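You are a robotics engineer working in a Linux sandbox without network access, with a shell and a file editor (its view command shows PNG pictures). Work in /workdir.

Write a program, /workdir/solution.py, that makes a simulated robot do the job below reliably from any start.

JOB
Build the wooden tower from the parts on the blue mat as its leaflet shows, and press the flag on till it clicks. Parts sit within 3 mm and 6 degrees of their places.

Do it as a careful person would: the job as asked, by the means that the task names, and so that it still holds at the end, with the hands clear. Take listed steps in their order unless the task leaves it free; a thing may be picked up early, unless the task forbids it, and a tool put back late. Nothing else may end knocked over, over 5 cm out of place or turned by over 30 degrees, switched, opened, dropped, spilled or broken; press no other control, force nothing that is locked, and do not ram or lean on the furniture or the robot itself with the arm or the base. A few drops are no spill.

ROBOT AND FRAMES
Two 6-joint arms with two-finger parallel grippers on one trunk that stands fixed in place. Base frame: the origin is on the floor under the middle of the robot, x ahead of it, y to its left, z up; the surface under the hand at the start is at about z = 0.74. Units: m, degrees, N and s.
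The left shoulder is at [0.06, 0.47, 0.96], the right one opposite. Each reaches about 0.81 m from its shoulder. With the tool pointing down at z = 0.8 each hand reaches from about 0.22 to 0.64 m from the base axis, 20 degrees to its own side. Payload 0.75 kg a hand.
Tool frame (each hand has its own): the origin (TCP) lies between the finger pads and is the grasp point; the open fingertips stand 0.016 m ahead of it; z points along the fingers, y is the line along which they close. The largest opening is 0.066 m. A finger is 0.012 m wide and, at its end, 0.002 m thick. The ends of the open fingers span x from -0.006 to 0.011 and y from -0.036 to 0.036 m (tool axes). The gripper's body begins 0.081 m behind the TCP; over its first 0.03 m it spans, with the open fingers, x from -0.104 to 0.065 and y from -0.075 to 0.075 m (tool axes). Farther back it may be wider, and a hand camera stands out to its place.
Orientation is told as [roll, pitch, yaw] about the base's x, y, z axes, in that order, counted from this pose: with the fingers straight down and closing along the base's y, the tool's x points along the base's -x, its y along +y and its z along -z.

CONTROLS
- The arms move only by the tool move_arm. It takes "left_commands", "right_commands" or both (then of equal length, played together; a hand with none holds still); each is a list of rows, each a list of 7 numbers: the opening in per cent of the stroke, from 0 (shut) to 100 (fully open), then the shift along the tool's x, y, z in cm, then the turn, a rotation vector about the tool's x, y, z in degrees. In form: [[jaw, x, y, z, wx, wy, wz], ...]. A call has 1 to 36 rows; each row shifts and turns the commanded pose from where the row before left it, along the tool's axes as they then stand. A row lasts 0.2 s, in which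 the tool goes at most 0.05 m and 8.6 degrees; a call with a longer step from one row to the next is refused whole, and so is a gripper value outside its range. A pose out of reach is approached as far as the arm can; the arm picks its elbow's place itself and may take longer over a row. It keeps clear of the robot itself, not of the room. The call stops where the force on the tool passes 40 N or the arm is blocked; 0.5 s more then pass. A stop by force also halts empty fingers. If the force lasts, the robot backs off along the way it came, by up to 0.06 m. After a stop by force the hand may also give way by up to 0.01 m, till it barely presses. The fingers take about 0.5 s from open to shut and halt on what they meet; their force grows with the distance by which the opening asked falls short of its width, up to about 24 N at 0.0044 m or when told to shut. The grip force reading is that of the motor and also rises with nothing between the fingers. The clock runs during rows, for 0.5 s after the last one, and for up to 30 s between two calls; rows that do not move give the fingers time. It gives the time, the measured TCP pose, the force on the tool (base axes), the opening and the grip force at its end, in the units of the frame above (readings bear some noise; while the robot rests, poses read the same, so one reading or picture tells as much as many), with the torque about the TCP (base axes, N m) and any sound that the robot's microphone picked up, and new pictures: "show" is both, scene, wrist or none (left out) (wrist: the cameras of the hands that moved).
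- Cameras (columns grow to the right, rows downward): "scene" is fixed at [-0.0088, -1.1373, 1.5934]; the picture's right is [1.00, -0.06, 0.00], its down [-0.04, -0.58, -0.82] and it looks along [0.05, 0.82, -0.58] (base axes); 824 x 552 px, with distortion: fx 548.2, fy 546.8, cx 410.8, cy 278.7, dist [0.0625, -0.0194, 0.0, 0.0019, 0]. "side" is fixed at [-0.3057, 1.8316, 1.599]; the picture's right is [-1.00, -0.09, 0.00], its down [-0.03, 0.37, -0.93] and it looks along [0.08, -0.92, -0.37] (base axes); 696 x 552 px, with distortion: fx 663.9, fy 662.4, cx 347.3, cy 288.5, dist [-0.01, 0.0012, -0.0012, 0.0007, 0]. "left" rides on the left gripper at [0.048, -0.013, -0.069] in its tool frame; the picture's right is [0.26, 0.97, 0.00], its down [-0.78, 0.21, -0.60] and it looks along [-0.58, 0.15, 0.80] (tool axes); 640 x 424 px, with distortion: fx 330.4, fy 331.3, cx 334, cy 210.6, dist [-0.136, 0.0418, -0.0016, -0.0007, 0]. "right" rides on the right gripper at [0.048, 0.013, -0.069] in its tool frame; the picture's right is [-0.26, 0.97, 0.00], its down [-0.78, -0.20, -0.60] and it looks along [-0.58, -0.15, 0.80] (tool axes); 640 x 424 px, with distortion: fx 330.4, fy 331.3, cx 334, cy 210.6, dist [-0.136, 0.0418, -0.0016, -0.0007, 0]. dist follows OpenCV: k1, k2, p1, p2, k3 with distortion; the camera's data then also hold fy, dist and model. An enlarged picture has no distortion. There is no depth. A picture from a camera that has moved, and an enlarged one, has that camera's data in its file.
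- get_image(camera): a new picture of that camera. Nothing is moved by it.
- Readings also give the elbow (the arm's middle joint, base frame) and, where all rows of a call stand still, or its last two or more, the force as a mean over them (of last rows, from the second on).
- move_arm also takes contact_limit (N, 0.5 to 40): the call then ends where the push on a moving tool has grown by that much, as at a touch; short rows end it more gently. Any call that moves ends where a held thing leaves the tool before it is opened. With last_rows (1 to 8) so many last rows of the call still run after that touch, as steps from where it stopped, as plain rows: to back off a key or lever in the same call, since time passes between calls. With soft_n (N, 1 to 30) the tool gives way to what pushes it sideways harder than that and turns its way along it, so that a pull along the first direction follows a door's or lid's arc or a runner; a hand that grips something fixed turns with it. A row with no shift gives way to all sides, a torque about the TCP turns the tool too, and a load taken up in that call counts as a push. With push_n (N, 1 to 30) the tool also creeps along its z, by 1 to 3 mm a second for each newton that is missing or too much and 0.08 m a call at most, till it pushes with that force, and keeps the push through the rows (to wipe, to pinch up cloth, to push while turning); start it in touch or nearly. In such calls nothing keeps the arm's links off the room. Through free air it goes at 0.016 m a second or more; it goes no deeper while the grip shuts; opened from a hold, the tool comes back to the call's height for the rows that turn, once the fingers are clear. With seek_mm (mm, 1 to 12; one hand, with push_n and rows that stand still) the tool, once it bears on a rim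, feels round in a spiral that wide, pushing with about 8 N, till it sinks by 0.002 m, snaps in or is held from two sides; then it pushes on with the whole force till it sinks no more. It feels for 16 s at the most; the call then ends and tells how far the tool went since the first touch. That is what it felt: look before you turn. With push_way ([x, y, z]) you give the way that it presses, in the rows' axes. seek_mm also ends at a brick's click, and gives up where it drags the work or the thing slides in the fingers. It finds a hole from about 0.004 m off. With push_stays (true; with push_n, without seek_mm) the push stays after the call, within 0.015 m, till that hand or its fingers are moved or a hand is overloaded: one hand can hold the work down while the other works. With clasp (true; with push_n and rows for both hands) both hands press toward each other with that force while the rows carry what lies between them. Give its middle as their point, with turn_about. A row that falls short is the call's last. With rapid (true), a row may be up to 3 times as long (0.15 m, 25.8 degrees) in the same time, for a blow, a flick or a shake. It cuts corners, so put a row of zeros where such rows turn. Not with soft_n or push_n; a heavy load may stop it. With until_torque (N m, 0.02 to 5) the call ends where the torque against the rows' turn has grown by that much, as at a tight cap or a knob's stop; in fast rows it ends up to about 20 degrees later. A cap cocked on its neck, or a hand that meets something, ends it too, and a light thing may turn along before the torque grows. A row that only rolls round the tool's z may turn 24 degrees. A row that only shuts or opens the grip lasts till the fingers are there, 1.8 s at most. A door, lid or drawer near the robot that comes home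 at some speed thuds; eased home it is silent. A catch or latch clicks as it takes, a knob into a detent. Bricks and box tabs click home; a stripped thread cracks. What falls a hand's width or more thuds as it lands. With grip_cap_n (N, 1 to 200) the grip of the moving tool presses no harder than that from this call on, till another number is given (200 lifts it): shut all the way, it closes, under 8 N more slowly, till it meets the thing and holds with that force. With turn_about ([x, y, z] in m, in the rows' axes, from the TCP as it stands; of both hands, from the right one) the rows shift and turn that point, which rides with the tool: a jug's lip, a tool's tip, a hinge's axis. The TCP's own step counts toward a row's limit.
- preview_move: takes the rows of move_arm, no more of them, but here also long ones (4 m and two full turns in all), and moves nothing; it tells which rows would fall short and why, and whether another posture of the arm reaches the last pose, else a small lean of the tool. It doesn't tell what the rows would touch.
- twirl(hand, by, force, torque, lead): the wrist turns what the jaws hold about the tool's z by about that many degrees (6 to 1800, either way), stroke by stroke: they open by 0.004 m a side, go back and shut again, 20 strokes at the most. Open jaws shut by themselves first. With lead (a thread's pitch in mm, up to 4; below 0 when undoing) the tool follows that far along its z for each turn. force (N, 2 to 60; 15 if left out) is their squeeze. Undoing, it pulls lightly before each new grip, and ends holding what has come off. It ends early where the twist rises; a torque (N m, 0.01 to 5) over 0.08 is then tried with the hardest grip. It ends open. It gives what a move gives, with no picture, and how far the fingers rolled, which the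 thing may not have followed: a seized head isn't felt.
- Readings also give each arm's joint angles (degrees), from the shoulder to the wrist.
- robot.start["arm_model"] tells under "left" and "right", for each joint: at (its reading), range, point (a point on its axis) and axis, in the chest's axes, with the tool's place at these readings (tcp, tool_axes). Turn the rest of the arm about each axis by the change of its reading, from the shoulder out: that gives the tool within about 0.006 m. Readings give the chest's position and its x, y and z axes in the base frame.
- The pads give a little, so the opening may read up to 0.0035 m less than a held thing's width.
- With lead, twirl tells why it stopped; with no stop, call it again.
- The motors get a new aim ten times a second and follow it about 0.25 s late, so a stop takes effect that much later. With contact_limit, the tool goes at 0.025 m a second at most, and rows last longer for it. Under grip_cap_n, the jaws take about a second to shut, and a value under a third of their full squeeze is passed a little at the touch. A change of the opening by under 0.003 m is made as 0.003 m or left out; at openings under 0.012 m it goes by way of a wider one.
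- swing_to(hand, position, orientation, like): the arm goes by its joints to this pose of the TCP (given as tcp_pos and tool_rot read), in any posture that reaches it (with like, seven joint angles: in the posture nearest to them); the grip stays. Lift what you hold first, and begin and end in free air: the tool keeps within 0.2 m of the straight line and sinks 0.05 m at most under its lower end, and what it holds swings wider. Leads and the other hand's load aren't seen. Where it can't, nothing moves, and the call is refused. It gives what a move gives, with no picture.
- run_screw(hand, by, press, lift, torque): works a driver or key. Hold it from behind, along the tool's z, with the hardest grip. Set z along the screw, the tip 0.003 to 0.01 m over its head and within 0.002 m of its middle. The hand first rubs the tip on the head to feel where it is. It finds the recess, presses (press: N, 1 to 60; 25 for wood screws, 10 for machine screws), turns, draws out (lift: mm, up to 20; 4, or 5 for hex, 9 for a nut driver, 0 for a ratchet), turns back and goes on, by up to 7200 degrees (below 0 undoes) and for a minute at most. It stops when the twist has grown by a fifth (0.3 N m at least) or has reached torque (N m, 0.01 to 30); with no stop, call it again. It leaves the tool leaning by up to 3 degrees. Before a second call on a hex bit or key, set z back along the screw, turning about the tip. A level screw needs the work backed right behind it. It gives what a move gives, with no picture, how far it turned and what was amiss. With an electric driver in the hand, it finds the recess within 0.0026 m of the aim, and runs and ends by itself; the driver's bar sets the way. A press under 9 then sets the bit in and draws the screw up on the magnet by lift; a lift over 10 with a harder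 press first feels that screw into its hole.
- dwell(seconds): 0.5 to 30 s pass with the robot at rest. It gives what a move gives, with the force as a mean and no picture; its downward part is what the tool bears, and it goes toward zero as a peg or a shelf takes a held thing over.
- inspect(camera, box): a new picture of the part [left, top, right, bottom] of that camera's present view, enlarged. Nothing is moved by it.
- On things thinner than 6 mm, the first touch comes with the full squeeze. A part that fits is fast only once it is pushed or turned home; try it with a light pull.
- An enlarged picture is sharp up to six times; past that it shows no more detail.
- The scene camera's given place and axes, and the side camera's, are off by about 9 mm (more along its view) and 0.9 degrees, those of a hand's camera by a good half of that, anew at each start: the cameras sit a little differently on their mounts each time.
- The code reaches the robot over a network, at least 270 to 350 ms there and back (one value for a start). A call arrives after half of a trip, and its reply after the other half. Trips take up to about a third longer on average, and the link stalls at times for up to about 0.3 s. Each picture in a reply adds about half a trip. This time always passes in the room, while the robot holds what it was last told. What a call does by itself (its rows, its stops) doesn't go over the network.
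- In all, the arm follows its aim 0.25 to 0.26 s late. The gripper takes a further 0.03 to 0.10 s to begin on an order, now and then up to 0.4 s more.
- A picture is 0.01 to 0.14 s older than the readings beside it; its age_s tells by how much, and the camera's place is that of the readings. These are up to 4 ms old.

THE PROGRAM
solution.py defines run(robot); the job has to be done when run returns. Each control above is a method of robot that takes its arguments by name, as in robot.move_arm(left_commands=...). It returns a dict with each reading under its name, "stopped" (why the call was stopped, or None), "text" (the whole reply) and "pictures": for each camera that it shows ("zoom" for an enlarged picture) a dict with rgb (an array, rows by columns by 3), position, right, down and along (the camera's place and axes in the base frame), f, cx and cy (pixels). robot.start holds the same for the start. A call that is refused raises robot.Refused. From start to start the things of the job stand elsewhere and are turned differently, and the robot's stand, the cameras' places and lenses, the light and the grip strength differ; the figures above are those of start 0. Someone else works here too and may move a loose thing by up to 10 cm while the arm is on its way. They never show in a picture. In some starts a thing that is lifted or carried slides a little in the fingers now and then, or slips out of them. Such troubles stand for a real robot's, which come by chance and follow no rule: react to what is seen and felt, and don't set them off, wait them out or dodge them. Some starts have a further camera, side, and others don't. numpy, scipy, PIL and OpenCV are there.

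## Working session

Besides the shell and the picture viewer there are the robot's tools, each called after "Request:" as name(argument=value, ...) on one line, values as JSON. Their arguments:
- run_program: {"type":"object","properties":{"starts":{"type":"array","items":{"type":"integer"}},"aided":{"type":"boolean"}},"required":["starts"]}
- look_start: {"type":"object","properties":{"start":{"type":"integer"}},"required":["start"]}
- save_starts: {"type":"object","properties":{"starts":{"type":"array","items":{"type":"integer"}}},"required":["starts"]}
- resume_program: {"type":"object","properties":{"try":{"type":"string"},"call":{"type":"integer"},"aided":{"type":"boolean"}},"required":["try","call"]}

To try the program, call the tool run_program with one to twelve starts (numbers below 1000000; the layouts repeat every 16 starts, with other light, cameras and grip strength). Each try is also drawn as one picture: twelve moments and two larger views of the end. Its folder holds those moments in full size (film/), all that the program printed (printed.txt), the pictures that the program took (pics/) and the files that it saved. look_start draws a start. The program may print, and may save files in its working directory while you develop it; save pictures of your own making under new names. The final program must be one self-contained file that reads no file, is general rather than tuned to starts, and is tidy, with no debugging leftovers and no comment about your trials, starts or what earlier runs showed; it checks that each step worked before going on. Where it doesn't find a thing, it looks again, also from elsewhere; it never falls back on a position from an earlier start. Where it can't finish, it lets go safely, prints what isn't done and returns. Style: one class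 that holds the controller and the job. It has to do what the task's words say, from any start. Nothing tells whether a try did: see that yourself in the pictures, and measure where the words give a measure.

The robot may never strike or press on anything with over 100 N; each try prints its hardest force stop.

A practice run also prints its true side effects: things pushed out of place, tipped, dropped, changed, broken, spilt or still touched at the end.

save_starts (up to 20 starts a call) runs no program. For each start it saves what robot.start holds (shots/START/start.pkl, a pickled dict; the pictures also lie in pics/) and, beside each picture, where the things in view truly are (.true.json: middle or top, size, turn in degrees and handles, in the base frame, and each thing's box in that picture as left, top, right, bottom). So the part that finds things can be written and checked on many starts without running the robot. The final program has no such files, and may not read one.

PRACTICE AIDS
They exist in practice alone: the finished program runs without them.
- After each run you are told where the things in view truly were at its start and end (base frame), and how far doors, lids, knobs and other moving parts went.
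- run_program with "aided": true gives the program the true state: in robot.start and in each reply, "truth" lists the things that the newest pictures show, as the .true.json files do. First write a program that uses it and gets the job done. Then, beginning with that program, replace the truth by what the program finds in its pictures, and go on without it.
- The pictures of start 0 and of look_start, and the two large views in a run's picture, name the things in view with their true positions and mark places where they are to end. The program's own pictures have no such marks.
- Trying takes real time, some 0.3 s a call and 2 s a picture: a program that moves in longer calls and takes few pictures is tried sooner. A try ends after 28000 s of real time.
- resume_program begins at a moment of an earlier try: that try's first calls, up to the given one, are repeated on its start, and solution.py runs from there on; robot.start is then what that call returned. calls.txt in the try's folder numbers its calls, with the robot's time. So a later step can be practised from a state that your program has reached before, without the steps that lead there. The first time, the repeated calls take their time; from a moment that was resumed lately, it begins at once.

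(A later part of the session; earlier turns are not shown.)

Request:
run_program(starts=[49,50,52,54,56,57,58,59,60,61,62,63], aided=true)

```text
start 49: the program ran to its end; ended at 1916 s after 695 calls; force stops 0; side effects: none; picture: runs/025_start49/film.png
truly, at the start (base frame, m): tower base middle [0.559, -0.019, 0.747], turned -164.0 degrees; large tower leg middle [0.63, 0.134, 0.773], turned -94.0 degrees; large tower leg middle [0.564, 0.212, 0.773], turned 23.0 degrees; large tower leg middle [0.516, 0.128, 0.773], turned -88.0 degrees; large tower leg middle [0.497, 0.249, 0.773], turned -177.0 degrees; tower arch middle [0.653, 0.314, 0.762], turned 77.0 degrees; tower arch middle [0.588, 0.288, 0.762], turned -149.0 degrees; tower arch middle [0.429, -0.029, 0.762], turned -94.0 degrees; tower arch middle [0.412, 0.247, 0.762], turned 5.0 degrees; large tower deck middle [0.586, -0.209, 0.746], turned -173.0 degrees; small tower leg middle [0.333, 0.216, 0.766], turned 100.0 degrees; small tower leg middle [0.301, 0.172, 0.766], turned -174.0 degrees; small tower leg middle [0.36, -0.174, 0.766], turned -55.0 degrees; small tower leg middle [0.348, 0.108, 0.766], turned 115.0 degrees; small tower deck middle [0.461, -0.248, 0.746], turned 101.0 degrees; wide tower shaft middle [0.278, -0.221, 0.765], turned -100.0 degrees
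truly, at the end (base frame, m): tower base middle [0.361, -0.004, 0.747], turned 179.0 degrees; large tower leg middle [0.404, -0.049, 0.781], turned -91.0 degrees; large tower leg middle [0.407, 0.039, 0.781], turned -1.0 degrees; large tower leg middle [0.318, 0.041, 0.781], turned 89.0 degrees; large tower leg middle [0.316, -0.047, 0.781], turned 179.0 degrees; tower arch middle [0.421, -0.005, 0.769], turned 89.0 degrees; tower arch middle [0.301, -0.003, 0.769], turned -91.0 degrees; tower arch middle [0.36, -0.064, 0.769], turned 179.0 degrees; tower arch middle [0.363, 0.055, 0.769], turned 179.0 degrees; large tower deck middle [0.362, -0.005, 0.814], turned -91.0 degrees; small tower leg middle [0.337, -0.028, 0.841], turned 179.0 degrees; small tower leg middle [0.386, 0.019, 0.841], turned -1.0 degrees; small tower leg middle [0.386, -0.029, 0.841], turned -91.0 degrees; small tower leg middle [0.338, 0.02, 0.841], turned 89.0 degrees; small tower deck middle [0.362, -0.004, 0.867], turned -1.0 degrees; wide tower shaft middle [0.363, -0.004, 0.893], turned 179.0 degrees
Setback: the flag is not where it was
The tower is built and the flag has clicked home.
real 2557 s, 696 calls

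start 50: the program ran to its end; ended at 1808 s after 647 calls; force stops 0; side effects: none; picture: runs/025_start50/film.png
truly, at the start (base frame, m): tower base middle [0.501, 0.012, 0.747], turned -92.0 degrees; large tower leg middle [0.578, 0.145, 0.773], turned -104.0 degrees; large tower leg middle [0.59, 0.217, 0.773], turned -1.0 degrees; large tower leg middle [0.477, 0.151, 0.773], turned -84.0 degrees; large tower leg middle [0.389, 0.186, 0.773], turned -145.0 degrees; tower arch middle [0.383, -0.045, 0.762], turned -95.0 degrees; tower arch middle [0.39, 0.034, 0.762], turned -99.0 degrees; tower arch middle [0.305, 0.018, 0.762], turned -98.0 degrees; tower arch middle [0.323, 0.35, 0.762], turned 156.0 degrees; large tower deck middle [0.563, -0.212, 0.746], turned 101.0 degrees; small tower leg middle [0.303, 0.26, 0.766], turned 61.0 degrees; small tower leg middle [0.282, 0.088, 0.766], turned -16.0 degrees; small tower leg middle [0.36, 0.128, 0.766], turned 176.0 degrees; small tower leg middle [0.269, -0.055, 0.766], turned 59.0 degrees; small tower deck middle [0.441, -0.202, 0.746], turned -69.0 degrees; wide tower shaft middle [0.315, -0.12, 0.765], turned -29.0 degrees
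truly, at the end (base frame, m): tower base middle [0.405, 0.024, 0.747], turned -89.0 degrees; large tower leg middle [0.45, -0.019, 0.781], turned -89.0 degrees; large tower leg middle [0.449, 0.069, 0.781], turned 1.0 degrees; large tower leg middle [0.362, -0.021, 0.781], turned -179.0 degrees; large tower leg middle [0.36, 0.068, 0.781], turned 91.0 degrees; tower arch middle [0.406, -0.035, 0.769], turned -179.0 degrees; tower arch middle [0.345, 0.024, 0.769], turned -89.0 degrees; tower arch middle [0.405, 0.084, 0.769], turned 1.0 degrees; tower arch middle [0.465, 0.025, 0.769], turned -89.0 degrees; large tower deck middle [0.405, 0.024, 0.814], turned -179.0 degrees; small tower leg middle [0.381, 0.0, 0.841], turned -178.0 degrees; small tower leg middle [0.43, 0.001, 0.841], turned -89.0 degrees; small tower leg middle [0.429, 0.049, 0.841], turned 1.0 degrees; small tower leg middle [0.38, 0.048, 0.841], turned 91.0 degrees; small tower deck middle [0.405, 0.025, 0.867], turned -89.0 degrees; wide tower shaft middle [0.405, 0.025, 0.893], turned -89.0 degrees
A flag does not sit in its seat.
Not in the tower: flag
real 2514 s, 648 calls

start 52: the program ran to its end; ended at 986 s after 412 calls; force stops 0; side effects: none; picture: runs/025_start52/film.png
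truly, at the start (base frame, m): tower base middle [0.55, 0.045, 0.747], turned -90.0 degrees; large tower leg middle [0.651, 0.18, 0.773], turned -79.0 degrees; large tower leg middle [0.622, 0.306, 0.773], turned -12.0 degrees; large tower leg middle [0.557, 0.19, 0.773], turned -91.0 degrees; large tower leg middle [0.525, 0.307, 0.773], turned -177.0 degrees; tower arch middle [0.351, 0.174, 0.762], turned -86.0 degrees; tower arch middle [0.39, 0.375, 0.762], turned 110.0 degrees; tower arch middle [0.754, 0.269, 0.762], turned -132.0 degrees; tower arch middle [0.46, 0.196, 0.762], turned -113.0 degrees; large tower deck middle [0.619, -0.168, 0.746], turned -68.0 degrees; small tower leg middle [0.384, 0.267, 0.766], turned -88.0 degrees; small tower leg middle [0.413, 0.164, 0.766], turned 174.0 degrees; small tower leg middle [0.432, 0.26, 0.766], turned 31.0 degrees; small tower leg middle [0.67, -0.069, 0.766], turned 10.0 degrees; small tower deck middle [0.484, -0.108, 0.746], turned 1.0 degrees; wide tower shaft middle [0.409, -0.157, 0.765], turned 52.0 degrees
truly, at the end (base frame, m): tower base middle [0.355, 0.046, 0.747], turned -89.0 degrees; large tower leg middle [0.401, 0.003, 0.781], turned -89.0 degrees; large tower leg middle [0.398, 0.091, 0.781], turned 2.0 degrees; large tower leg middle [0.31, 0.089, 0.781], turned 91.0 degrees; large tower leg middle [0.312, 0.001, 0.781], turned -179.0 degrees; tower arch middle [0.354, 0.106, 0.769], turned -179.0 degrees; tower arch middle [0.415, 0.048, 0.769], turned -89.0 degrees; tower arch middle [0.356, -0.014, 0.769], turned -178.0 degrees; tower arch middle [0.295, 0.045, 0.769], turned 92.0 degrees; large tower deck middle [0.62, -0.171, 0.746], turned -64.0 degrees; small tower leg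 middle [0.384, 0.267, 0.766], turned -88.0 degrees; small tower leg middle [0.413, 0.164, 0.766], turned 174.0 degrees; small tower leg middle [0.432, 0.26, 0.766], turned 31.0 degrees; small tower leg middle [0.67, -0.069, 0.766], turned 10.0 degrees; small tower deck middle [0.484, -0.108, 0.746], turned 1.0 degrees; wide tower shaft middle [0.409, -0.157, 0.765], turned 52.0 degrees
Setback: the large deck has slipped out
Stopped: there is no way to carry the large deck
Not in the tower: large deck, small leg, small leg, small leg, small leg, small deck, wide shaft, middle shaft, narrow shaft, cabin, dome, flag
real 1457 s, 413 calls

start 54: the program ran to its end; ended at 2029 s after 759 calls; force stops 0; side effects: none; picture: runs/025_start54/film.png
truly, at the start (base frame, m): tower base middle [0.55, -0.055, 0.747], turned -90.0 degrees; large tower leg middle [0.605, 0.091, 0.773], turned -84.0 degrees; large tower leg middle [0.713, 0.155, 0.773], turned -26.0 degrees; large tower leg middle [0.51, 0.094, 0.773], turned -84.0 degrees; large tower leg middle [0.504, 0.168, 0.773], turned -176.0 degrees; tower arch middle [0.316, -0.226, 0.762], turned -109.0 degrees; tower arch middle [0.33, -0.168, 0.762], turned 164.0 degrees; tower arch middle [0.381, 0.162, 0.762], turned 45.0 degrees; tower arch middle [0.354, 0.238, 0.762], turned -24.0 degrees; large tower deck middle [0.533, -0.274, 0.746], turned -93.0 degrees; small tower leg middle [0.6, 0.291, 0.766], turned 60.0 degrees; small tower leg middle [0.443, 0.196, 0.766], turned 110.0 degrees; small tower leg middle [0.416, -0.068, 0.766], turned 65.0 degrees; small tower leg middle [0.413, 0.012, 0.766], turned -119.0 degrees; small tower deck middle [0.422, -0.215, 0.746],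 turned 68.0 degrees; wide tower shaft middle [0.508, -0.365, 0.765], turned -62.0 degrees
truly, at the end (base frame, m): tower base middle [0.36, -0.005, 0.747], turned -92.0 degrees; large tower leg middle [0.402, -0.051, 0.781], turned -93.0 degrees; large tower leg middle [0.318, 0.041, 0.781], turned 88.0 degrees; large tower leg middle [0.406, 0.037, 0.781], turned -2.0 degrees; large tower leg middle [0.314, -0.047, 0.781], turned 178.0 degrees; tower arch middle [0.3, -0.002, 0.769], turned -93.0 degrees; tower arch middle [0.358, -0.065, 0.769], turned 177.0 degrees; tower arch middle [0.362, 0.055, 0.769], turned 178.0 degrees; tower arch middle [0.42, -0.008, 0.769], turned -92.0 degrees; large tower deck middle [0.36, -0.005, 0.814], turned -2.0 degrees; small tower leg middle [0.337, 0.02, 0.841], turned 88.0 degrees; small tower leg middle [0.384, -0.03, 0.841], turned -92.0 degrees; small tower leg middle [0.386, 0.018, 0.841], turned -2.0 degrees; small tower leg middle [0.336, -0.028, 0.841], turned 178.0 degrees; small tower deck middle [0.361, -0.005, 0.867], turned 88.0 degrees; wide tower shaft middle [0.361, -0.005, 0.893], turned 88.0 degrees
The tower is built and the flag has clicked home.
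real 2786 s, 760 calls

start 56: the program ran to its end; ended at 3165 s after 708 calls; force stops 0; side effects: none; picture: runs/025_start56/film.png
truly, at the start (base frame, m): tower base middle [0.516, -0.092, 0.747], turned -94.0 degrees; large tower leg middle [0.615, 0.031, 0.773], turned -98.0 degrees; large tower leg middle [0.583, 0.12, 0.773], turned 5.0 degrees; large tower leg middle [0.49, 0.042, 0.773], turned -71.0 degrees; large tower leg middle [0.517, 0.136, 0.773], turned 177.0 degrees; tower arch middle [0.428, 0.087, 0.762], turned 109.0 degrees; tower arch middle [0.571, 0.199, 0.762], turned -130.0 degrees; tower arch middle [0.286, 0.052, 0.762], turned 32.0 degrees; tower arch middle [0.403, -0.009, 0.762], turned -83.0 degrees; large tower deck middle [0.543, -0.354, 0.746], turned 8.0 degrees; small tower leg middle [0.346, 0.21, 0.766], turned -16.0 degrees; small tower leg middle [0.359, -0.001, 0.766], turned -33.0 degrees; small tower leg middle [0.29, 0.142, 0.766], turned 56.0 degrees; small tower leg middle [0.292, -0.038, 0.766], turned -84.0 degrees; small tower deck middle [0.532, -0.234, 0.746], turned -62.0 degrees; wide tower shaft middle [0.329, -0.368, 0.765], turned -149.0 degrees
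truly, at the end (base frame, m): tower base middle [0.401, 0.053, 0.747], turned -91.0 degrees; large tower leg middle [0.444, 0.008, 0.781], turned -91.0 degrees; large tower leg middle [0.446, 0.096, 0.781], turned -1.0 degrees; large tower leg middle [0.358, 0.098, 0.781], turned 90.0 degrees; large tower leg middle [0.368, 0.011, 0.769], turned -177.0 degrees; tower arch middle [0.461, 0.052, 0.769], turned 89.0 degrees; tower arch middle [0.341, 0.054, 0.769], turned 89.0 degrees; tower arch middle [0.402, 0.113, 0.769], turned 179.0 degrees; tower arch middle [0.401, -0.008, 0.77], turned -1.0 degrees; large tower deck middle [0.543, -0.354, 0.746], turned 8.0 degrees; small tower leg middle [0.346, 0.21, 0.766], turned -16.0 degrees; small tower leg middle [0.382, -0.325, 0.766], turned 141.0 degrees; small tower leg middle [0.29, 0.142, 0.766], turned 56.0 degrees; small tower leg middle [0.292, -0.038, 0.766], turned -84.0 degrees; small tower deck middle [0.532, -0.234, 0.746], turned -62.0 degrees; wide tower shaft middle [0.329, -0.368, 0.765], turned -149.0 degrees
A large leg does not sit in its seat.
Stopped: a large leg is nowhere to be seen
Not in the tower: large leg, large deck, small leg, small leg, small leg, small leg, small deck, wide shaft, middle shaft, narrow shaft, cabin, dome, flag
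real 7208 s, 709 calls

start 57: the program ran to its end; ended at 1920 s after 732 calls; force stops 0; side effects: none; picture: runs/025_start57/film.png
truly, at the start (base frame, m): tower base middle [0.536, 0.007, 0.747], turned 4.0 degrees; large tower leg middle [0.626, 0.128, 0.773], turned -87.0 degrees; large tower leg middle [0.563, 0.233, 0.773], turned -1.0 degrees; large tower leg middle [0.541, 0.155, 0.773], turned -96.0 degrees; large tower leg middle [0.462, 0.183, 0.773], turned -165.0 degrees; tower arch middle [0.378, 0.176, 0.762], turned 148.0 degrees; tower arch middle [0.561, 0.303, 0.762], turned 146.0 degrees; tower arch middle [0.389, 0.014, 0.762], turned 86.0 degrees; tower arch middle [0.465, 0.263, 0.762], turned -29.0 degrees; large tower deck middle [0.545, -0.162, 0.746], turned 78.0 degrees; small tower leg middle [0.296, 0.156, 0.766], turned -9.0 degrees; small tower leg middle [0.411, -0.046, 0.766], turned 16.0 degrees; small tower leg middle [0.341, -0.049, 0.766], turned 54.0 degrees; small tower leg middle [0.326, -0.271, 0.766], turned 175.0 degrees; small tower deck middle [0.39, -0.175, 0.746], turned -69.0 degrees; wide tower shaft middle [0.294, 0.065, 0.765], turned 138.0 degrees
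truly, at the end (base frame, m): tower base middle [0.365, 0.022, 0.747], turned 1.0 degrees; large tower leg middle [0.41, -0.021, 0.781], turned -89.0 degrees; large tower leg middle [0.408, 0.067, 0.781], turned 1.0 degrees; large tower leg middle [0.322, -0.023, 0.781], turned -179.0 degrees; large tower leg middle [0.32, 0.065, 0.781], turned 91.0 degrees; tower arch middle [0.364, 0.082, 0.769], turned -178.0 degrees; tower arch middle [0.366, -0.038, 0.769], turned -178.0 degrees; tower arch middle [0.425, 0.023, 0.769], turned -88.0 degrees; tower arch middle [0.305, 0.02, 0.769], turned -88.0 degrees; large tower deck middle [0.366, 0.022, 0.814], turned 91.0 degrees; small tower leg middle [0.342, -0.003, 0.841], turned -179.0 degrees; small tower leg middle [0.39, 0.047, 0.841], turned 2.0 degrees; small tower leg middle [0.341, 0.046, 0.841], turned 91.0 degrees; small tower leg middle [0.39, -0.001, 0.841], turned -88.0 degrees; small tower deck middle [0.366, 0.022, 0.867], turned 91.0 degrees; wide tower shaft middle [0.366, 0.022, 0.893], turned 91.0 degrees
A flag does not sit in its seat.
Not in the tower: flag
real 2647 s, 733 calls

start 58: the program ran to its end; ended at 1969 s after 739 calls; force stops 0; side effects: none; picture: runs/025_start58/film.png
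truly, at the start (base frame, m): tower base middle [0.55, -0.055, 0.747], turned -90.0 degrees; large tower leg middle [0.603, 0.096, 0.773], turned -95.0 degrees; large tower leg middle [0.632, 0.164, 0.773], turned 27.0 degrees; large tower leg middle [0.496, 0.091, 0.773], turned -91.0 degrees; large tower leg middle [0.543, 0.207, 0.773], turned 147.0 degrees; tower arch middle [0.341, 0.016, 0.762], turned -11.0 degrees; tower arch middle [0.306, 0.148, 0.762], turned -90.0 degrees; tower arch middle [0.383, 0.071, 0.762], turned -10.0 degrees; tower arch middle [0.392, 0.181, 0.762], turned -30.0 degrees; large tower deck middle [0.619, -0.248, 0.746], turned 104.0 degrees; small tower leg middle [0.332, -0.161, 0.766], turned -100.0 degrees; small tower leg middle [0.322, 0.09, 0.766], turned 172.0 degrees; small tower leg middle [0.407, -0.055, 0.766], turned -103.0 degrees; small tower leg middle [0.407, 0.014, 0.766], turned 32.0 degrees; small tower deck middle [0.474, -0.199, 0.746], turned -79.0 degrees; wide tower shaft middle [0.421, -0.118, 0.765], turned 151.0 degrees
truly, at the end (base frame, m): tower base middle [0.363, -0.022, 0.747], turned -90.0 degrees; large tower leg middle [0.407, -0.066, 0.781], turned -90.0 degrees; large tower leg middle [0.408, 0.022, 0.781], turned 0.0 degrees; large tower leg middle [0.319, -0.066, 0.781], turned 180.0 degrees; large tower leg middle [0.319, 0.022, 0.781], turned 90.0 degrees; tower arch middle [0.424, -0.023, 0.769], turned -90.0 degrees; tower arch middle [0.363, -0.082, 0.769], turned 180.0 degrees; tower arch middle [0.303, -0.022, 0.769], turned 90.0 degrees; tower arch middle [0.363, 0.038, 0.769], turned 180.0 degrees; large tower deck middle [0.364, -0.021, 0.814], turned 180.0 degrees; small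 tower leg middle [0.34, -0.045, 0.841], turned -180.0 degrees; small tower leg middle [0.388, 0.003, 0.841], turned -1.0 degrees; small tower leg middle [0.388, -0.045, 0.841], turned -90.0 degrees; small tower leg middle [0.34, 0.003, 0.841], turned 90.0 degrees; small tower deck middle [0.364, -0.021, 0.867], turned 90.0 degrees; wide tower shaft middle [0.365, -0.021, 0.893], turned 0.0 degrees
A flag does not sit in its seat.
Not in the tower: flag
real 2638 s, 740 calls

start 59: the program ran to its end; ended at 2091 s after 794 calls; force stops 0; side effects: none; picture: runs/025_start59/film.png
truly, at the start (base frame, m): tower base middle [0.546, -0.053, 0.747], turned 93.0 degrees; large tower leg middle [0.636, 0.077, 0.773], turned -82.0 degrees; large tower leg middle [0.624, 0.166, 0.773], turned 0.0 degrees; large tower leg middle [0.491, 0.07, 0.773], turned -97.0 degrees; large tower leg middle [0.561, 0.166, 0.773], turned 175.0 degrees; tower arch middle [0.367, 0.243, 0.762], turned -168.0 degrees; tower arch middle [0.623, 0.261, 0.762], turned -78.0 degrees; tower arch middle [0.339, 0.117, 0.762], turned 23.0 degrees; tower arch middle [0.345, 0.178, 0.762], turned 99.0 degrees; large tower deck middle [0.605, -0.24, 0.746], turned -89.0 degrees; small tower leg middle [0.482, 0.196, 0.766], turned -23.0 degrees; small tower leg middle [0.4, -0.044, 0.766], turned 29.0 degrees; small tower leg middle [0.416, 0.184, 0.766], turned 163.0 degrees; small tower leg middle [0.411, -0.159, 0.766], turned -64.0 degrees; small tower deck middle [0.333, -0.312, 0.746], turned -84.0 degrees; wide tower shaft middle [0.454, -0.254, 0.765], turned -23.0 degrees
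truly, at the end (base frame, m): tower base middle [0.363, 0.013, 0.747], turned 89.0 degrees; large tower leg middle [0.406, -0.032, 0.781], turned -92.0 degrees; large tower leg middle [0.408, 0.056, 0.781], turned -1.0 degrees; large tower leg middle [0.318, -0.03, 0.781], turned 179.0 degrees; large tower leg middle [0.32, 0.058, 0.781], turned 89.0 degrees; tower arch middle [0.303, 0.014, 0.769], turned 88.0 degrees; tower arch middle [0.423, 0.011, 0.769], turned -91.0 degrees; tower arch middle [0.361, -0.047, 0.769], turned 179.0 degrees; tower arch middle [0.365, 0.072, 0.769], turned 179.0 degrees; large tower deck middle [0.363, 0.013, 0.814], turned -1.0 degrees; small tower leg middle [0.387, -0.012, 0.841], turned -91.0 degrees; small tower leg middle [0.387, 0.037, 0.841], turned -2.0 degrees; small tower leg middle [0.338, -0.01, 0.841], turned 179.0 degrees; small tower leg middle [0.34, 0.038, 0.841], turned 88.0 degrees; small tower deck middle [0.363, 0.014, 0.867], turned -1.0 degrees; wide tower shaft middle [0.363, 0.014, 0.893], turned -91.0 degrees
Setback: the middle shaft is not where it was
Setback: the middle shaft has slipped out
The tower is built and the flag has clicked home.
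real 2789 s, 795 calls

start 60: the program ran to its end; ended at 3936 s after 1429 calls; force stops 0; side effects: none; picture: runs/025_start60/film.png
truly, at the start (base frame, m): tower base middle [0.585, 0.086, 0.747], turned -90.0 degrees; large tower leg middle [0.612, 0.201, 0.773], turned -84.0 degrees; large tower leg middle [0.637, 0.268, 0.773], turned 5.0 degrees; large tower leg middle [0.485, 0.22, 0.773], turned -109.0 degrees; large tower leg middle [0.568, 0.331, 0.773], turned -178.0 degrees; tower arch middle [0.584, 0.408, 0.762], turned 28.0 degrees; tower arch middle [0.655, 0.434, 0.762], turned 103.0 degrees; tower arch middle [0.404, 0.229, 0.762], turned -31.0 degrees; tower arch middle [0.331, 0.372, 0.762], turned 64.0 degrees; large tower deck middle [0.557, -0.112, 0.746], turned -122.0 degrees; small tower leg middle [0.348, 0.482, 0.766], turned 44.0 degrees; small tower leg middle [0.424, 0.319, 0.766], turned 62.0 degrees; small tower leg middle [0.328, 0.216, 0.766], turned 65.0 degrees; small tower leg middle [0.443, 0.142, 0.766], turned -17.0 degrees; small tower deck middle [0.412, 0.068, 0.746], turned 68.0 degrees; wide tower shaft middle [0.491, -0.217, 0.765], turned 92.0 degrees
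truly, at the end (base frame, m): tower base middle [0.359, 0.054, 0.747], turned -89.0 degrees; large tower leg middle [0.404, 0.01, 0.781], turned -89.0 degrees; large tower leg middle [0.403, 0.098, 0.781], turned 1.0 degrees; large tower leg middle [0.315, 0.098, 0.781], turned 91.0 degrees; large tower leg middle [0.316, 0.01, 0.781], turned -179.0 degrees; tower arch middle [0.299, 0.053, 0.769], turned 91.0 degrees; tower arch middle [0.36, -0.006, 0.769], turned 1.0 degrees; tower arch middle [0.358, 0.114, 0.769], turned -180.0 degrees; tower arch middle [0.419, 0.055, 0.769], turned 91.0 degrees; large tower deck middle [0.36, 0.053, 0.814], turned -89.0 degrees; small tower leg middle [0.385, 0.029, 0.841], turned -89.0 degrees; small tower leg middle [0.384, 0.078, 0.841], turned 1.0 degrees; small tower leg middle [0.336, 0.077, 0.841], turned 91.0 degrees; small tower leg middle [0.337, 0.029, 0.841], turned -179.0 degrees; small tower deck middle [0.361, 0.053, 0.867], turned -179.0 degrees; wide tower shaft middle [0.361, 0.053, 0.893], turned 91.0 degrees
Setback: the large leg is not where it was
A large leg does not sit in its seat.
A arch does not sit in its seat.
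A flag does not sit in its seat.
Setback: the flag is not where it was
A flag does not sit in its seat.
Not in the tower: flag
real 5117 s, 1430 calls

start 61: the program ran to its end; ended at 2346 s after 876 calls; force stops 0; side effects: none; picture: runs/025_start61/film.png
truly, at the start (base frame, m): tower base middle [0.564, -0.006, 0.747], turned -84.0 degrees; large tower leg middle [0.622, 0.144, 0.773], turned -91.0 degrees; large tower leg middle [0.583, 0.249, 0.773], turned -5.0 degrees; large tower leg middle [0.461, 0.147, 0.773], turned -92.0 degrees; large tower leg middle [0.477, 0.234, 0.773], turned 152.0 degrees; tower arch middle [0.386, 0.035, 0.762], turned -94.0 degrees; tower arch middle [0.295, 0.202, 0.762], turned 170.0 degrees; tower arch middle [0.559, -0.119, 0.762], turned 11.0 degrees; tower arch middle [0.313, 0.321, 0.762], turned 166.0 degrees; large tower deck middle [0.589, -0.231, 0.746], turned 8.0 degrees; small tower leg middle [0.302, 0.039, 0.766], turned -131.0 degrees; small tower leg middle [0.347, -0.016, 0.766], turned -167.0 degrees; small tower leg middle [0.374, 0.133, 0.766], turned 156.0 degrees; small tower leg middle [0.28, -0.047, 0.766], turned -124.0 degrees; small tower deck middle [0.455, -0.199, 0.746], turned -110.0 degrees; wide tower shaft middle [0.35, -0.109, 0.765], turned -174.0 degrees
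truly, at the end (base frame, m): tower base middle [0.356, 0.019, 0.747], turned -91.0 degrees; large tower leg middle [0.4, -0.026, 0.781], turned -91.0 degrees; large tower leg middle [0.401, 0.063, 0.781], turned -1.0 degrees; large tower leg middle [0.311, -0.025, 0.781], turned 179.0 degrees; large tower leg middle [0.313, 0.064, 0.781], turned 89.0 degrees; tower arch middle [0.357, 0.079, 0.769], turned -1.0 degrees; tower arch middle [0.416, 0.019, 0.772], turned -90.0 degrees; tower arch middle [0.356, -0.041, 0.769], turned -1.0 degrees; tower arch middle [0.296, 0.02, 0.769], turned 89.0 degrees; large tower deck middle [0.357, 0.019, 0.814], turned 89.0 degrees; small tower leg middle [0.381, 0.043, 0.841], turned -1.0 degrees; small tower leg middle [0.333, -0.005, 0.841], turned 179.0 degrees; small tower leg middle [0.381, -0.006, 0.841], turned -91.0 degrees; small tower leg middle [0.333, 0.043, 0.841], turned 89.0 degrees; small tower deck middle [0.357, 0.019, 0.867], turned 179.0 degrees; wide tower shaft middle [0.357, 0.019, 0.893], turned 180.0 degrees
Setback: the small leg cannot be seated as it is held
Setback: the small deck has slipped out
Setback: the dome is not as it was in the fingers
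The tower is built and the flag has clicked home.
real 3493 s, 877 calls

start 62: the program ran to its end; ended at 1932 s after 727 calls; force stops 0; side effects: none; picture: runs/025_start62/film.png
truly, at the start (base frame, m): tower base middle [0.587, -0.015, 0.747], turned -87.0 degrees; large tower leg middle [0.662, 0.142, 0.773], turned -85.0 degrees; large tower leg middle [0.612, 0.235, 0.773], turned -4.0 degrees; large tower leg middle [0.507, 0.114, 0.773], turned -84.0 degrees; large tower leg middle [0.518, 0.186, 0.773], turned 165.0 degrees; tower arch middle [0.289, 0.184, 0.762], turned -97.0 degrees; tower arch middle [0.441, 0.241, 0.762], turned -83.0 degrees; tower arch middle [0.455, 0.131, 0.762], turned -74.0 degrees; tower arch middle [0.443, -0.099, 0.762], turned -105.0 degrees; large tower deck middle [0.619, -0.196, 0.746], turned 173.0 degrees; small tower leg middle [0.355, 0.253, 0.766], turned 138.0 degrees; small tower leg middle [0.357, 0.183, 0.766], turned -24.0 degrees; small tower leg middle [0.381, 0.052, 0.766], turned 84.0 degrees; small tower leg middle [0.453, 0.016, 0.766], turned 171.0 degrees; small tower deck middle [0.504, -0.234, 0.746], turned 163.0 degrees; wide tower shaft middle [0.338, -0.13, 0.765], turned -122.0 degrees
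truly, at the end (base frame, m): tower base middle [0.359, -0.003, 0.747], turned -92.0 degrees; large tower leg middle [0.402, -0.048, 0.781], turned -92.0 degrees; large tower leg middle [0.404, 0.04, 0.781], turned -2.0 degrees; large tower leg middle [0.313, -0.046, 0.781], turned 178.0 degrees; large tower leg middle [0.316, 0.042, 0.781], turned 88.0 degrees; tower arch middle [0.299, -0.001, 0.769], turned 88.0 degrees; tower arch middle [0.36, 0.057, 0.769], turned -2.0 degrees; tower arch middle [0.419, -0.005, 0.769], turned -92.0 degrees; tower arch middle [0.357, -0.063, 0.769], turned -2.0 degrees; large tower deck middle [0.36, -0.003, 0.814], turned 178.0 degrees; small tower leg middle [0.385, 0.02, 0.841], turned -2.0 degrees; small tower leg middle [0.335, -0.026, 0.841], turned 179.0 degrees; small tower leg middle [0.383, -0.028, 0.841], turned -92.0 degrees; small tower leg middle [0.336, 0.022, 0.841], turned 88.0 degrees; small tower deck middle [0.359, -0.004, 0.867], turned 88.0 degrees; wide tower shaft middle [0.359, -0.003, 0.893], turned 178.0 degrees
The tower is built and the flag has clicked home.
real 2689 s, 728 calls

start 63: the program ran to its end; ended at 2043 s after 784 calls; force stops 0; side effects: none; picture: runs/025_start63/film.png
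truly, at the start (base frame, m): tower base middle [0.549, -0.047, 0.747], turned -86.0 degrees; large tower leg middle [0.596, 0.078, 0.773], turned -86.0 degrees; large tower leg middle [0.656, 0.079, 0.773], turned -2.0 degrees; large tower leg middle [0.477, 0.109, 0.773], turned -82.0 degrees; large tower leg middle [0.613, 0.164, 0.773], turned 177.0 degrees; tower arch middle [0.309, -0.06, 0.762], turned -107.0 degrees; tower arch middle [0.663, -0.101, 0.762], turned 103.0 degrees; tower arch middle [0.388, 0.191, 0.762], turned -53.0 degrees; tower arch middle [0.544, 0.135, 0.762], turned 96.0 degrees; large tower deck middle [0.614, -0.238, 0.746], turned 75.0 degrees; small tower leg middle [0.484, 0.223, 0.766], turned -77.0 degrees; small tower leg middle [0.313, 0.126, 0.766], turned -10.0 degrees; small tower leg middle [0.428, -0.118, 0.766], turned 45.0 degrees; small tower leg middle [0.376, -0.069, 0.766], turned 74.0 degrees; small tower deck middle [0.439, -0.219, 0.746], turned -88.0 degrees; wide tower shaft middle [0.4, 0.061, 0.765], turned -75.0 degrees
truly, at the end (base frame, m): tower base middle [0.361, 0.001, 0.747], turned -90.0 degrees; large tower leg middle [0.405, -0.044, 0.781], turned -90.0 degrees; large tower leg middle [0.405, 0.045, 0.781], turned 0.0 degrees; large tower leg middle [0.317, -0.044, 0.781], turned 180.0 degrees; large tower leg middle [0.317, 0.045, 0.781], turned 90.0 degrees; tower arch middle [0.361, -0.059, 0.769], turned 180.0 degrees; tower arch middle [0.421, 0.0, 0.769], turned -90.0 degrees; tower arch middle [0.361, 0.06, 0.769], turned 180.0 degrees; tower arch middle [0.301, 0.001, 0.769], turned -90.0 degrees; large tower deck middle [0.362, 0.0, 0.814], turned 90.0 degrees; small tower leg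 middle [0.386, -0.024, 0.841], turned -90.0 degrees; small tower leg middle [0.338, -0.024, 0.841], turned 180.0 degrees; small tower leg middle [0.386, 0.024, 0.841], turned 0.0 degrees; small tower leg middle [0.338, 0.024, 0.841], turned 90.0 degrees; small tower deck middle [0.362, 0.001, 0.867], turned 180.0 degrees; wide tower shaft middle [0.362, 0.001, 0.893], turned 180.0 degrees
Setback: the dome's hole does not show
The tower is built and the flag has clicked home.
real 2753 s, 785 calls
```

```bash
cd /workdir; for s in 49 50 54 57 58 59 60 61 62 63; do echo "== $s"; grep -E "flag|pad|snap" runs/025_start$s/ev.txt | grep -vE "CHECKPOINT|find_missing" | awk '/seat (left|right) flag/{p=1} p' | cut -c1-130 | grep -vE "sight|insert|leave_seated (l|r)| seat (l|r)" | head -24; done
```

```text
== 49
647 1768s    #569 check_held refit flag sc 0.83 seen 0.93 [-0.1 -1.2 -0.5  1.3 -0.2 -1. ]
653 1777s   #572 check_held refit flag sc 0.78 seen 0.92 [ 0.1  0.1 -0.3  0.2 -0.1 -0.1]
656 1782s   #573 leave_seated search flag sc 0.80 seen 0.96 [-0.7  1.1  0.6 -0.4 -0.1  0.2]
668 1832s press_flag
671 1845s  #620 press_flag search flag sc 0.78 seen 1.00 [ 4.8  0.2  2.3 -0.1  0.3 -0.6]
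677 1856s     pad [ 363.8   -3.8 1032.2] F [5.2, -12.4, 10.6] w 0.7
678 1858s     pad [ 363.8   -3.8 1031.8] F [3.4, -9.8, 13.7] w 0.7
679 1859s     pad [ 363.8   -3.1 1031.8] F [2.6, -5.8, 14.1] w 0.7
680 1860s   !! ['heard: snap'] None
680 1860s     pad [ 362.9   -2.9 1030.9] F [1.6, -3.1, 15.7] w 0.7
681 1862s     pad [ 363.4   -2.3 1031.6] F [0.4, -2.7, 0.7] w 0.7
== 50
583 1589s    #485 check_held refit flag sc 0.78 seen 0.92 [-0.6  0.1 -0.2  1.  -0.3 -0.6]
589 1598s   #488 check_held refit flag sc 0.79 seen 0.83 [-0.  -0.   0.1  0.2  0.1 -0. ]
592 1603s   #489 leave_seated search flag sc 0.80 seen 1.00 [-0.6  0.7  0.8 -0.5 -0.5  0.1]
604 1654s press_flag
608 1672s  #536 press_flag search flag sc 0.73 seen 1.00 [-0.5  0.7 -0.8  0.8 -0.1  0. ]
614 1682s     pad [ 400.6   23.5 1028.8] F [2.4, -4.8, 6.3] w 1.0
615 1683s     pad [ 400.5   24.6 1028.3] F [-2.3, 4.2, 6.1] w 1.0
616 1685s     pad [ 400.7   24.1 1028. ] F [2.4, -3.8, 13.9] w 1.0
617 1686s     pad [ 400.8   23.6 1027.7] F [0.6, -1.1, 14.3] w 0.7
618 1688s     pad [ 400.5   23.7 1027.5] F [4.7, -6.3, 20.7] w 0.7
619 1689s   !! ['heard: snap'] None
619 1689s     pad [ 400.    23.9 1026.8] F [1.4, -2.1, 18.3] w 0.7
620 1691s     pad [ 400.    23.1 1028.3] F [3.7, -5.5, 1.4] w 0.7
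631 1734s    #575 examine refit flag sc 0.72 seen 1.00 [ -0.4  -2.7  -2.1   1.1  -0.  -16.5]
634 1746s    #582 examine refit flag sc 0.80 seen 1.00 [  3.3  -2.5  -2.    0.5   0.4 -17.3]
640 1772s    #596 examine refit flag sc 0.79 seen 0.88 [  2.   -1.4  -1.1   0.9   0.4 -17.4]
643 1785s    #603 examine refit flag sc 0.75 seen 0.87 [  0.1  -1.   -1.9   0.8  -1.3 -18.4]
646 1798s    #610 examine refit flag sc 0.76 seen 0.89 [  3.7  -1.2  -2.2   1.    1.1 -16.5]
== 54
677 1761s    #542 check_held refit flag sc 0.80 seen 0.94 [-0.2 -1.8 -0.6  2.4 -0.1 -1.9]
689 1782s   #545 check_held refit flag sc 0.81 seen 0.94 [ 0.2  0.2 -0.9 -0.2  0.3  0.3]
692 1786s   #546 leave_seated search flag sc 0.81 seen 1.00 [-0.5  0.7 -0.1  0.1 -0.5  0. ]
716 1886s press_flag
718 1892s  #621 press_flag search flag sc 0.80 seen 1.00 [ 0.3  0.6  1.5 -0.  -0.1 -0.1]
726 1905s     pad [ 365.7   -8.4 1030.3] F [-4.2, -5.6, 3.4] w 1.0
727 1906s     pad [ 365.9   -8.  1029.8] F [-7.2, -10.5, 3.3] w 1.0
728 1908s     pad [ 366.1   -7.7 1029.5] F [-4.0, -9.2, 7.0] w 1.0
729 1909s     pad [ 366.1   -7.1 1029.1] F [-3.0, -5.1, 12.2] w 1.0
730 1910s     pad [ 366.1   -6.7 1029.1] F [-0.1, -0.1, 17.2] w 1.0
731 1912s   !! ['heard: snap'] None
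731 1912s     pad [ 366.    -6.8 1028. ] F [3.4, 8.7, 23.7] w 1.0
732 1913s     pad [ 366.5   -7.1 1030.1] F [-6.1, -11.0, -0.3] w 1.0
743 1958s    #660 examine refit flag sc 0.77 seen 0.96 [-2.9 -1.8 -1.8 -0.4 -0.7 12.7]
746 1970s    #667 examine refit flag sc 0.76 seen 0.88 [-0.  -1.8 -1.9 -0.2 -0.  11.9]
758 2021s    #695 examine refit flag sc 0.76 seen 0.88 [-0.3 -0.4 -1.6 -0.2  1.  13.1]
== 57
667 1713s    #531 check_held refit flag sc 0.78 seen 0.92 [-0.   0.3 -0.   0.1  0.  -0.1]
677 1729s   #534 check_held refit flag sc 0.80 seen 0.92 [ 0.1  0.1 -0.3 -0.2  0.   0.1]
680 1733s   #535 leave_seated search flag sc 0.81 seen 1.00 [-0.2  0.6 -0.9 -0.2 -0.3  0.2]
692 1782s press_flag
695 1795s  #582 press_flag search flag sc 0.78 seen 1.00 [ 1.1 -1.1 -0.2 -0.2 -0.2 -0.2]
699 1803s     pad [ 365.8   21.4 1028.9] F [-3.6, 8.1, 1.8] w 1.2
700 1804s     pad [ 366.3   20.  1028.3] F [2.8, -4.9, 12.1] w 1.2
701 1806s     pad [ 366.2   20.2 1028. ] F [3.5, -5.4, 14.8] w 1.2
702 1807s     pad [ 365.8   21.1 1027.8] F [-3.1, 5.5, 11.0] w 1.2
703 1808s     pad [ 365.8   20.6 1027.6] F [0.3, -1.4, 17.0] w 1.2
704 1810s     pad [ 366.1   20.8 1027.5] F [-1.7, 2.2, 20.3] w 1.2
705 1811s   !! ['heard: snap'] None
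705 1811s     pad [ 366.1   21.  1026.1] F [-3.2, 3.1, 19.4] w 1.2
706 1813s     pad [ 366.1   21.1 1027.6] F [0.7, -2.3, 1.7] w 1.2
716 1847s    #621 examine refit flag sc 0.71 seen 0.90 [  1.4   0.5  -1.5   0.2   0.9 -13.5]
719 1859s    #628 examine refit flag sc 0.77 seen 0.89 [  0.6   1.9  -0.5  -1.2   0.7 -13.7]
722 1872s    #635 examine refit flag sc 0.78 seen 1.00 [  2.3   1.   -2.2   0.2  -0.3 -13.4]
725 1886s    #642 examine refit flag sc 0.79 seen 1.00 [  1.7   2.2  -1.6  -0.5  -0.  -14.5]
728 1899s    #649 examine refit flag sc 0.78 seen 0.87 [  1.   -0.7  -3.    0.7   0.5 -13.7]
731 1912s    #656 examine refit flag sc 0.80 seen 0.91 [  0.6   2.5  -1.2  -1.    0.3 -13.6]
== 58
672 1754s    #520 check_held refit flag sc 0.76 seen 0.67 [-0.4 -0.2 -1.4  0.3 -0.3 -0.1]
684 1779s   #523 check_held refit flag sc 0.79 seen 0.65 [ 0.1  0.  -0.3  0.  -0.3  0. ]
687 1783s   #524 leave_seated search flag sc 0.79 seen 0.77 [-0.7  1.7  0.1 -0.6  0.5 -1.1]
699 1833s press_flag
701 1838s  #571 press_flag search flag sc 0.80 seen 0.94 [ 0.6  0.9 -0.6  0.2 -0.4  2.2]
705 1845s     pad [ 363.2  -20.1 1027.7] F [1.3, 1.3, 7.2] w 1.1
706 1847s     pad [ 363.   -20.4 1027.2] F [0.2, 0.5, 9.6] w 1.1
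707 1848s     pad [ 362.4  -21.  1027.2] F [-1.1, -2.7, 10.7] w 1.1
708 1850s     pad [ 361.9  -20.8 1026.2] F [-3.8, -6.6, 10.5] w 0.8
709 1851s     pad [ 362.4  -19.7 1026. ] F [3.4, 6.1, 21.8] w 1.1
710 1853s     pad [ 362.5  -20.2 1025.7] F [1.4, 4.1, 21.4] w 1.1
711 1854s   !! ['heard: snap'] None
711 1854s     pad [ 362.3  -20.7 1024.4] F [-1.4, -1.0, 22.1] w 1.1
712 1856s     pad [ 361.7  -20.7 1026.1] F [4.7, 7.9, 4.0] w 1.1
723 1896s    #610 examine refit flag sc 0.73 seen 1.00 [ 2.7 -4.1 -2.5  0.7 -0.1 18.3]
726 1908s    #617 examine refit flag sc 0.75 seen 0.88 [ 1.9 -0.8 -1.9 -0.2  0.6 17.9]
729 1920s    #624 examine refit flag sc 0.64 seen 0.87 [  3.5   0.1  -4.6  -0.7  -3.6 -14.6]
735 1947s    #638 examine refit flag sc 0.79 seen 0.88 [ 1.5 -4.8 -3.5  0.4 -0.1 18.6]
738 1961s    #645 examine refit flag sc 0.78 seen 0.86 [ 1.  -0.1 -3.1  0.4 -0.3 17.7]
== 59
738 1932s    #590 check_held refit flag sc 0.77 seen 0.94 [-0.  -0.7 -0.7  1.1  0.5 -1.4]
748 1948s   #593 check_held refit flag sc 0.79 seen 0.93 [ 0.2 -0.  -0.3  0.1 -0.  -0. ]
751 1953s   #594 leave_seated search flag sc 0.76 seen 0.95 [ 0.6 -1.8 -0.   0.   0.3 -0.1]
763 2002s press_flag
766 2014s  #641 press_flag search flag sc 0.76 seen 1.00 [ 0.1  0.9 -0.5 -0.  -0.4  0.3]
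774 2027s     pad [ 361.7   12.8 1028.6] F [6.9, -7.8, 11.5] w 1.1
775 2029s     pad [ 361.6   14.  1028.4] F [2.8, -4.5, 12.8] w 1.1
776 2030s     pad [ 361.2   14.7 1027.9] F [1.2, -2.3, 14.7] w 1.1
777 2032s     pad [ 361.6   14.7 1027.8] F [3.9, -3.2, 18.8] w 1.1
778 2033s     pad [ 361.4   15.  1027.6] F [1.5, -1.2, 19.9] w 1.1
779 2035s   !! ['heard: snap'] None
779 2035s     pad [ 362.1   15.2 1026.6] F [0.9, -1.1, 22.3] w 1.1
780 2036s     pad [ 360.8   14.8 1028.1] F [7.6, -8.8, 3.5] w 1.1
== 60
721 1864s    #613 check_held refit flag sc 0.81 seen 0.94 [-0.2  0.4 -1.1  0.6 -0.  -0.2]
736 1895s   #616 check_held refit flag sc 0.82 seen 0.95 [ 0.1  0.  -0.2  0.   0.1 -0. ]
739 1899s   #617 leave_seated search flag sc 0.24 seen 1.00 [ 1.1 -1.4  0.9 -0.6  1.1 -0.4]
760 1993s    #720 examine refit flag sc 0.28 seen 1.00 [-0.7 -0.2  0.8 -0.7  0.1  0.5]
763 2005s    #727 examine refit flag sc 0.33 seen 0.98 [-2.7  4.3 -4.1  7.4 -0.2 -4. ]
766 2018s    #734 examine refit flag sc 0.34 seen 1.00 [ 0.6  6.4 -1.5  8.1  5.3  1.4]
769 2032s    #741 examine refit flag sc 0.34 seen 1.00 [-2.2  4.3 -3.4  8.3 -6.8 -4.7]
772 2045s    #748 examine refit flag sc 0.26 seen 0.96 [ 3.3  0.9 -4.1  9.2  0.6 -2.5]
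775 2058s    #755 examine refit flag sc 0.33 seen 0.93 [-3.8  0.3 -6.4  6.7 -3.3  7.1]
1306 3541s pick right flag at [ 390. -182.] tilt 13 effort 4.9 ->stop
1308 3579s   #1207 check search flag sc 0.63 seen 1.00 [-2.2  2.6  2.1 -0.7 -3.8 -0.2]
1310 3581s   #1208 check search flag sc 0.61 seen 1.00 [0.6 0.1 0.3 0.8 1.3 0. ]
1319 3600s   #1209 check_held refit flag sc 0.54 seen 0.92 [-0.9 -1.7 -0.9 -0.  -0.   0. ]
1324 3609s    #1210 check search flag sc 0.21 seen 1.00 [-0.4  1.1 -1.7 -1.2  1.5  1. ]
1324 3609s    RAISE RuntimeError('the flag is not where it was')
1339 3663s pick right flag at [ 355. -128.] tilt 30 effort 6.3
1341 3676s   #1258 check search flag sc 0.78 seen 0.84 [-3.3 -1.7  3.4 -0.8 -0.6 -0.4]
1343 3678s   #1259 check search flag sc 0.78 seen 0.90 [-0.2  0.  -0.2  1.1  0.4  0.2]
1349 3694s    #1260 check_held refit flag sc 0.77 seen 0.74 [ 0.1  0.2 -0.6 -0.1 -0.2  0.1]
1360 3715s   #1263 check_held refit flag sc 0.80 seen 0.71 [ 0.1  0.1 -0.4  0.1 -0.1  0.2]
1363 3721s    #1264 check_held refit flag sc 0.78 seen 0.74 [-0.  -0.1  0.2 -0.1 -0.  -0.1]
1373 3740s   #1267 check_held refit flag sc 0.80 seen 0.67 [ 0.1  0.  -0.2  0.2  0.   0. ]
1376 3744s   #1268 leave_seated search flag sc 0.76 seen 0.83 [-0.   0.5 -0.5 -0.5 -0.3  2.2]
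1388 3795s press_flag
== 61
828 2186s    #633 check_held refit flag sc 0.74 seen 0.75 [-0.3  0.7 -0.3  0.5 -0.4  0.4]
835 2200s   #636 check_held refit flag sc 0.77 seen 0.74 [ 0.  -0.  -0.2  0.8 -0.4  0.5]
838 2205s   #637 leave_seated search flag sc 0.76 seen 0.91 [0.1 1.7 0.2 0.7 0.7 2.4]
850 2260s    #683 examine refit flag sc 0.76 seen 1.00 [ 0.6  0.1 -0.   0.3 -0.2  3.8]
850 2260s press_flag
853 2273s  #684 press_flag search flag sc 0.80 seen 1.00 [ 2.1 -0.8 -0.5 -0.1 -0.4  3.9]
861 2286s   !! ['heard: snap'] None
861 2286s     pad [ 358.9   21.1 1018.4] F [5.1, -7.4, 13.3] w 13.0
862 2288s     pad [ 357.1   25.4 1019.5] F [7.7, -13.0, 6.9] w 13.0
875 2339s    #730 examine refit flag sc 0.76 seen 1.00 [ 0.2  0.1 -0.4  0.8 -0.   3.6]
== 62
674 1774s    #513 check_held refit flag sc 0.79 seen 0.72 [-0.4 -0.3 -0.3  0.2  0.1  0.5]
683 1788s   #516 check_held refit flag sc 0.77 seen 0.73 [ 0.1 -0.  -0.2  1.1  0.3  0.7]
686 1792s   #517 leave_seated search flag sc 0.79 seen 0.84 [ 0.3 -0.   0.1 -0.   0.4  0.3]
698 1844s press_flag
700 1849s  #564 press_flag search flag sc 0.77 seen 1.00 [ 0.5  2.2 -0.5 -0.3  0.3  0.4]
704 1856s     pad [ 365.6   -4.5 1027.4] F [1.7, 0.9, 8.2] w 1.1
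705 1858s     pad [ 365.3   -5.1 1027. ] F [-0.4, -1.0, 9.4] w 1.1
706 1859s     pad [ 365.6   -5.  1027. ] F [0.8, 2.4, 13.7] w 1.1
707 1861s     pad [ 366.    -5.4 1026.7] F [-1.7, -2.9, 14.0] w 1.1
708 1862s     pad [ 365.2   -5.6 1026.3] F [-2.4, -4.3, 14.0] w 1.1
709 1864s     pad [ 365.9   -5.7 1026.1] F [-0.3, -2.0, 18.3] w 1.1
710 1865s     pad [ 365.9   -5.8 1026. ] F [0.8, 0.4, 22.1] w 1.1
711 1867s   !! ['heard: snap'] None
711 1867s     pad [ 365.8   -5.3 1024.9] F [3.9, 4.8, 26.9] w 1.1
712 1868s     pad [ 365.9   -4.6 1026.5] F [8.2, 11.5, 6.5] w 1.1
723 1913s    #603 examine refit flag sc 0.74 seen 1.00 [ 0.5  0.4  0.4  0.4  0.6 -4.1]
726 1925s    #610 examine refit flag sc 0.77 seen 1.00 [ 3.4  2.1 -2.3 -0.3  0.8 -8.8]
== 63
730 1887s    #587 check_held refit flag sc 0.79 seen 0.92 [-0.5 -1.3 -0.1  0.8 -0.1 -0.9]
740 1903s   #590 check_held refit flag sc 0.77 seen 0.92 [ 0.   0.  -0.1  0.3  0.  -0.1]
743 1908s   #591 leave_seated search flag sc 0.80 seen 1.00 [-0.4 -0.1 -0.1 -0.4 -0.2  0.2]
755 1954s press_flag
757 1965s  #638 press_flag search flag sc 0.82 seen 1.00 [1.1 1.3 0.1 0.1 0.3 0.3]
763 1975s     pad [ 366.2    0.3 1029.4] F [-3.7, -10.3, 1.5] w 1.1
764 1976s     pad [ 366.2    0.8 1029.1] F [-2.2, -5.6, 6.2] w 1.1
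765 1978s     pad [ 365.4    1.7 1028.9] F [-1.0, -3.3, 9.8] w 1.1
766 1979s     pad [ 365.     2.1 1028.5] F [0.7, 0.2, 13.8] w 1.1
767 1981s   !! ['heard: snap'] None
767 1981s     pad [ 365.4    2.5 1027.4] F [2.4, 6.9, 18.1] w 1.1
768 1982s     pad [ 366.2    1.3 1029.2] F [-5.0, -10.2, 0.3] w 1.1
783 2036s    #684 examine refit flag sc 0.78 seen 1.00 [ 0.6 -0.1 -0.6  1.1 -0.3  4.7]
```

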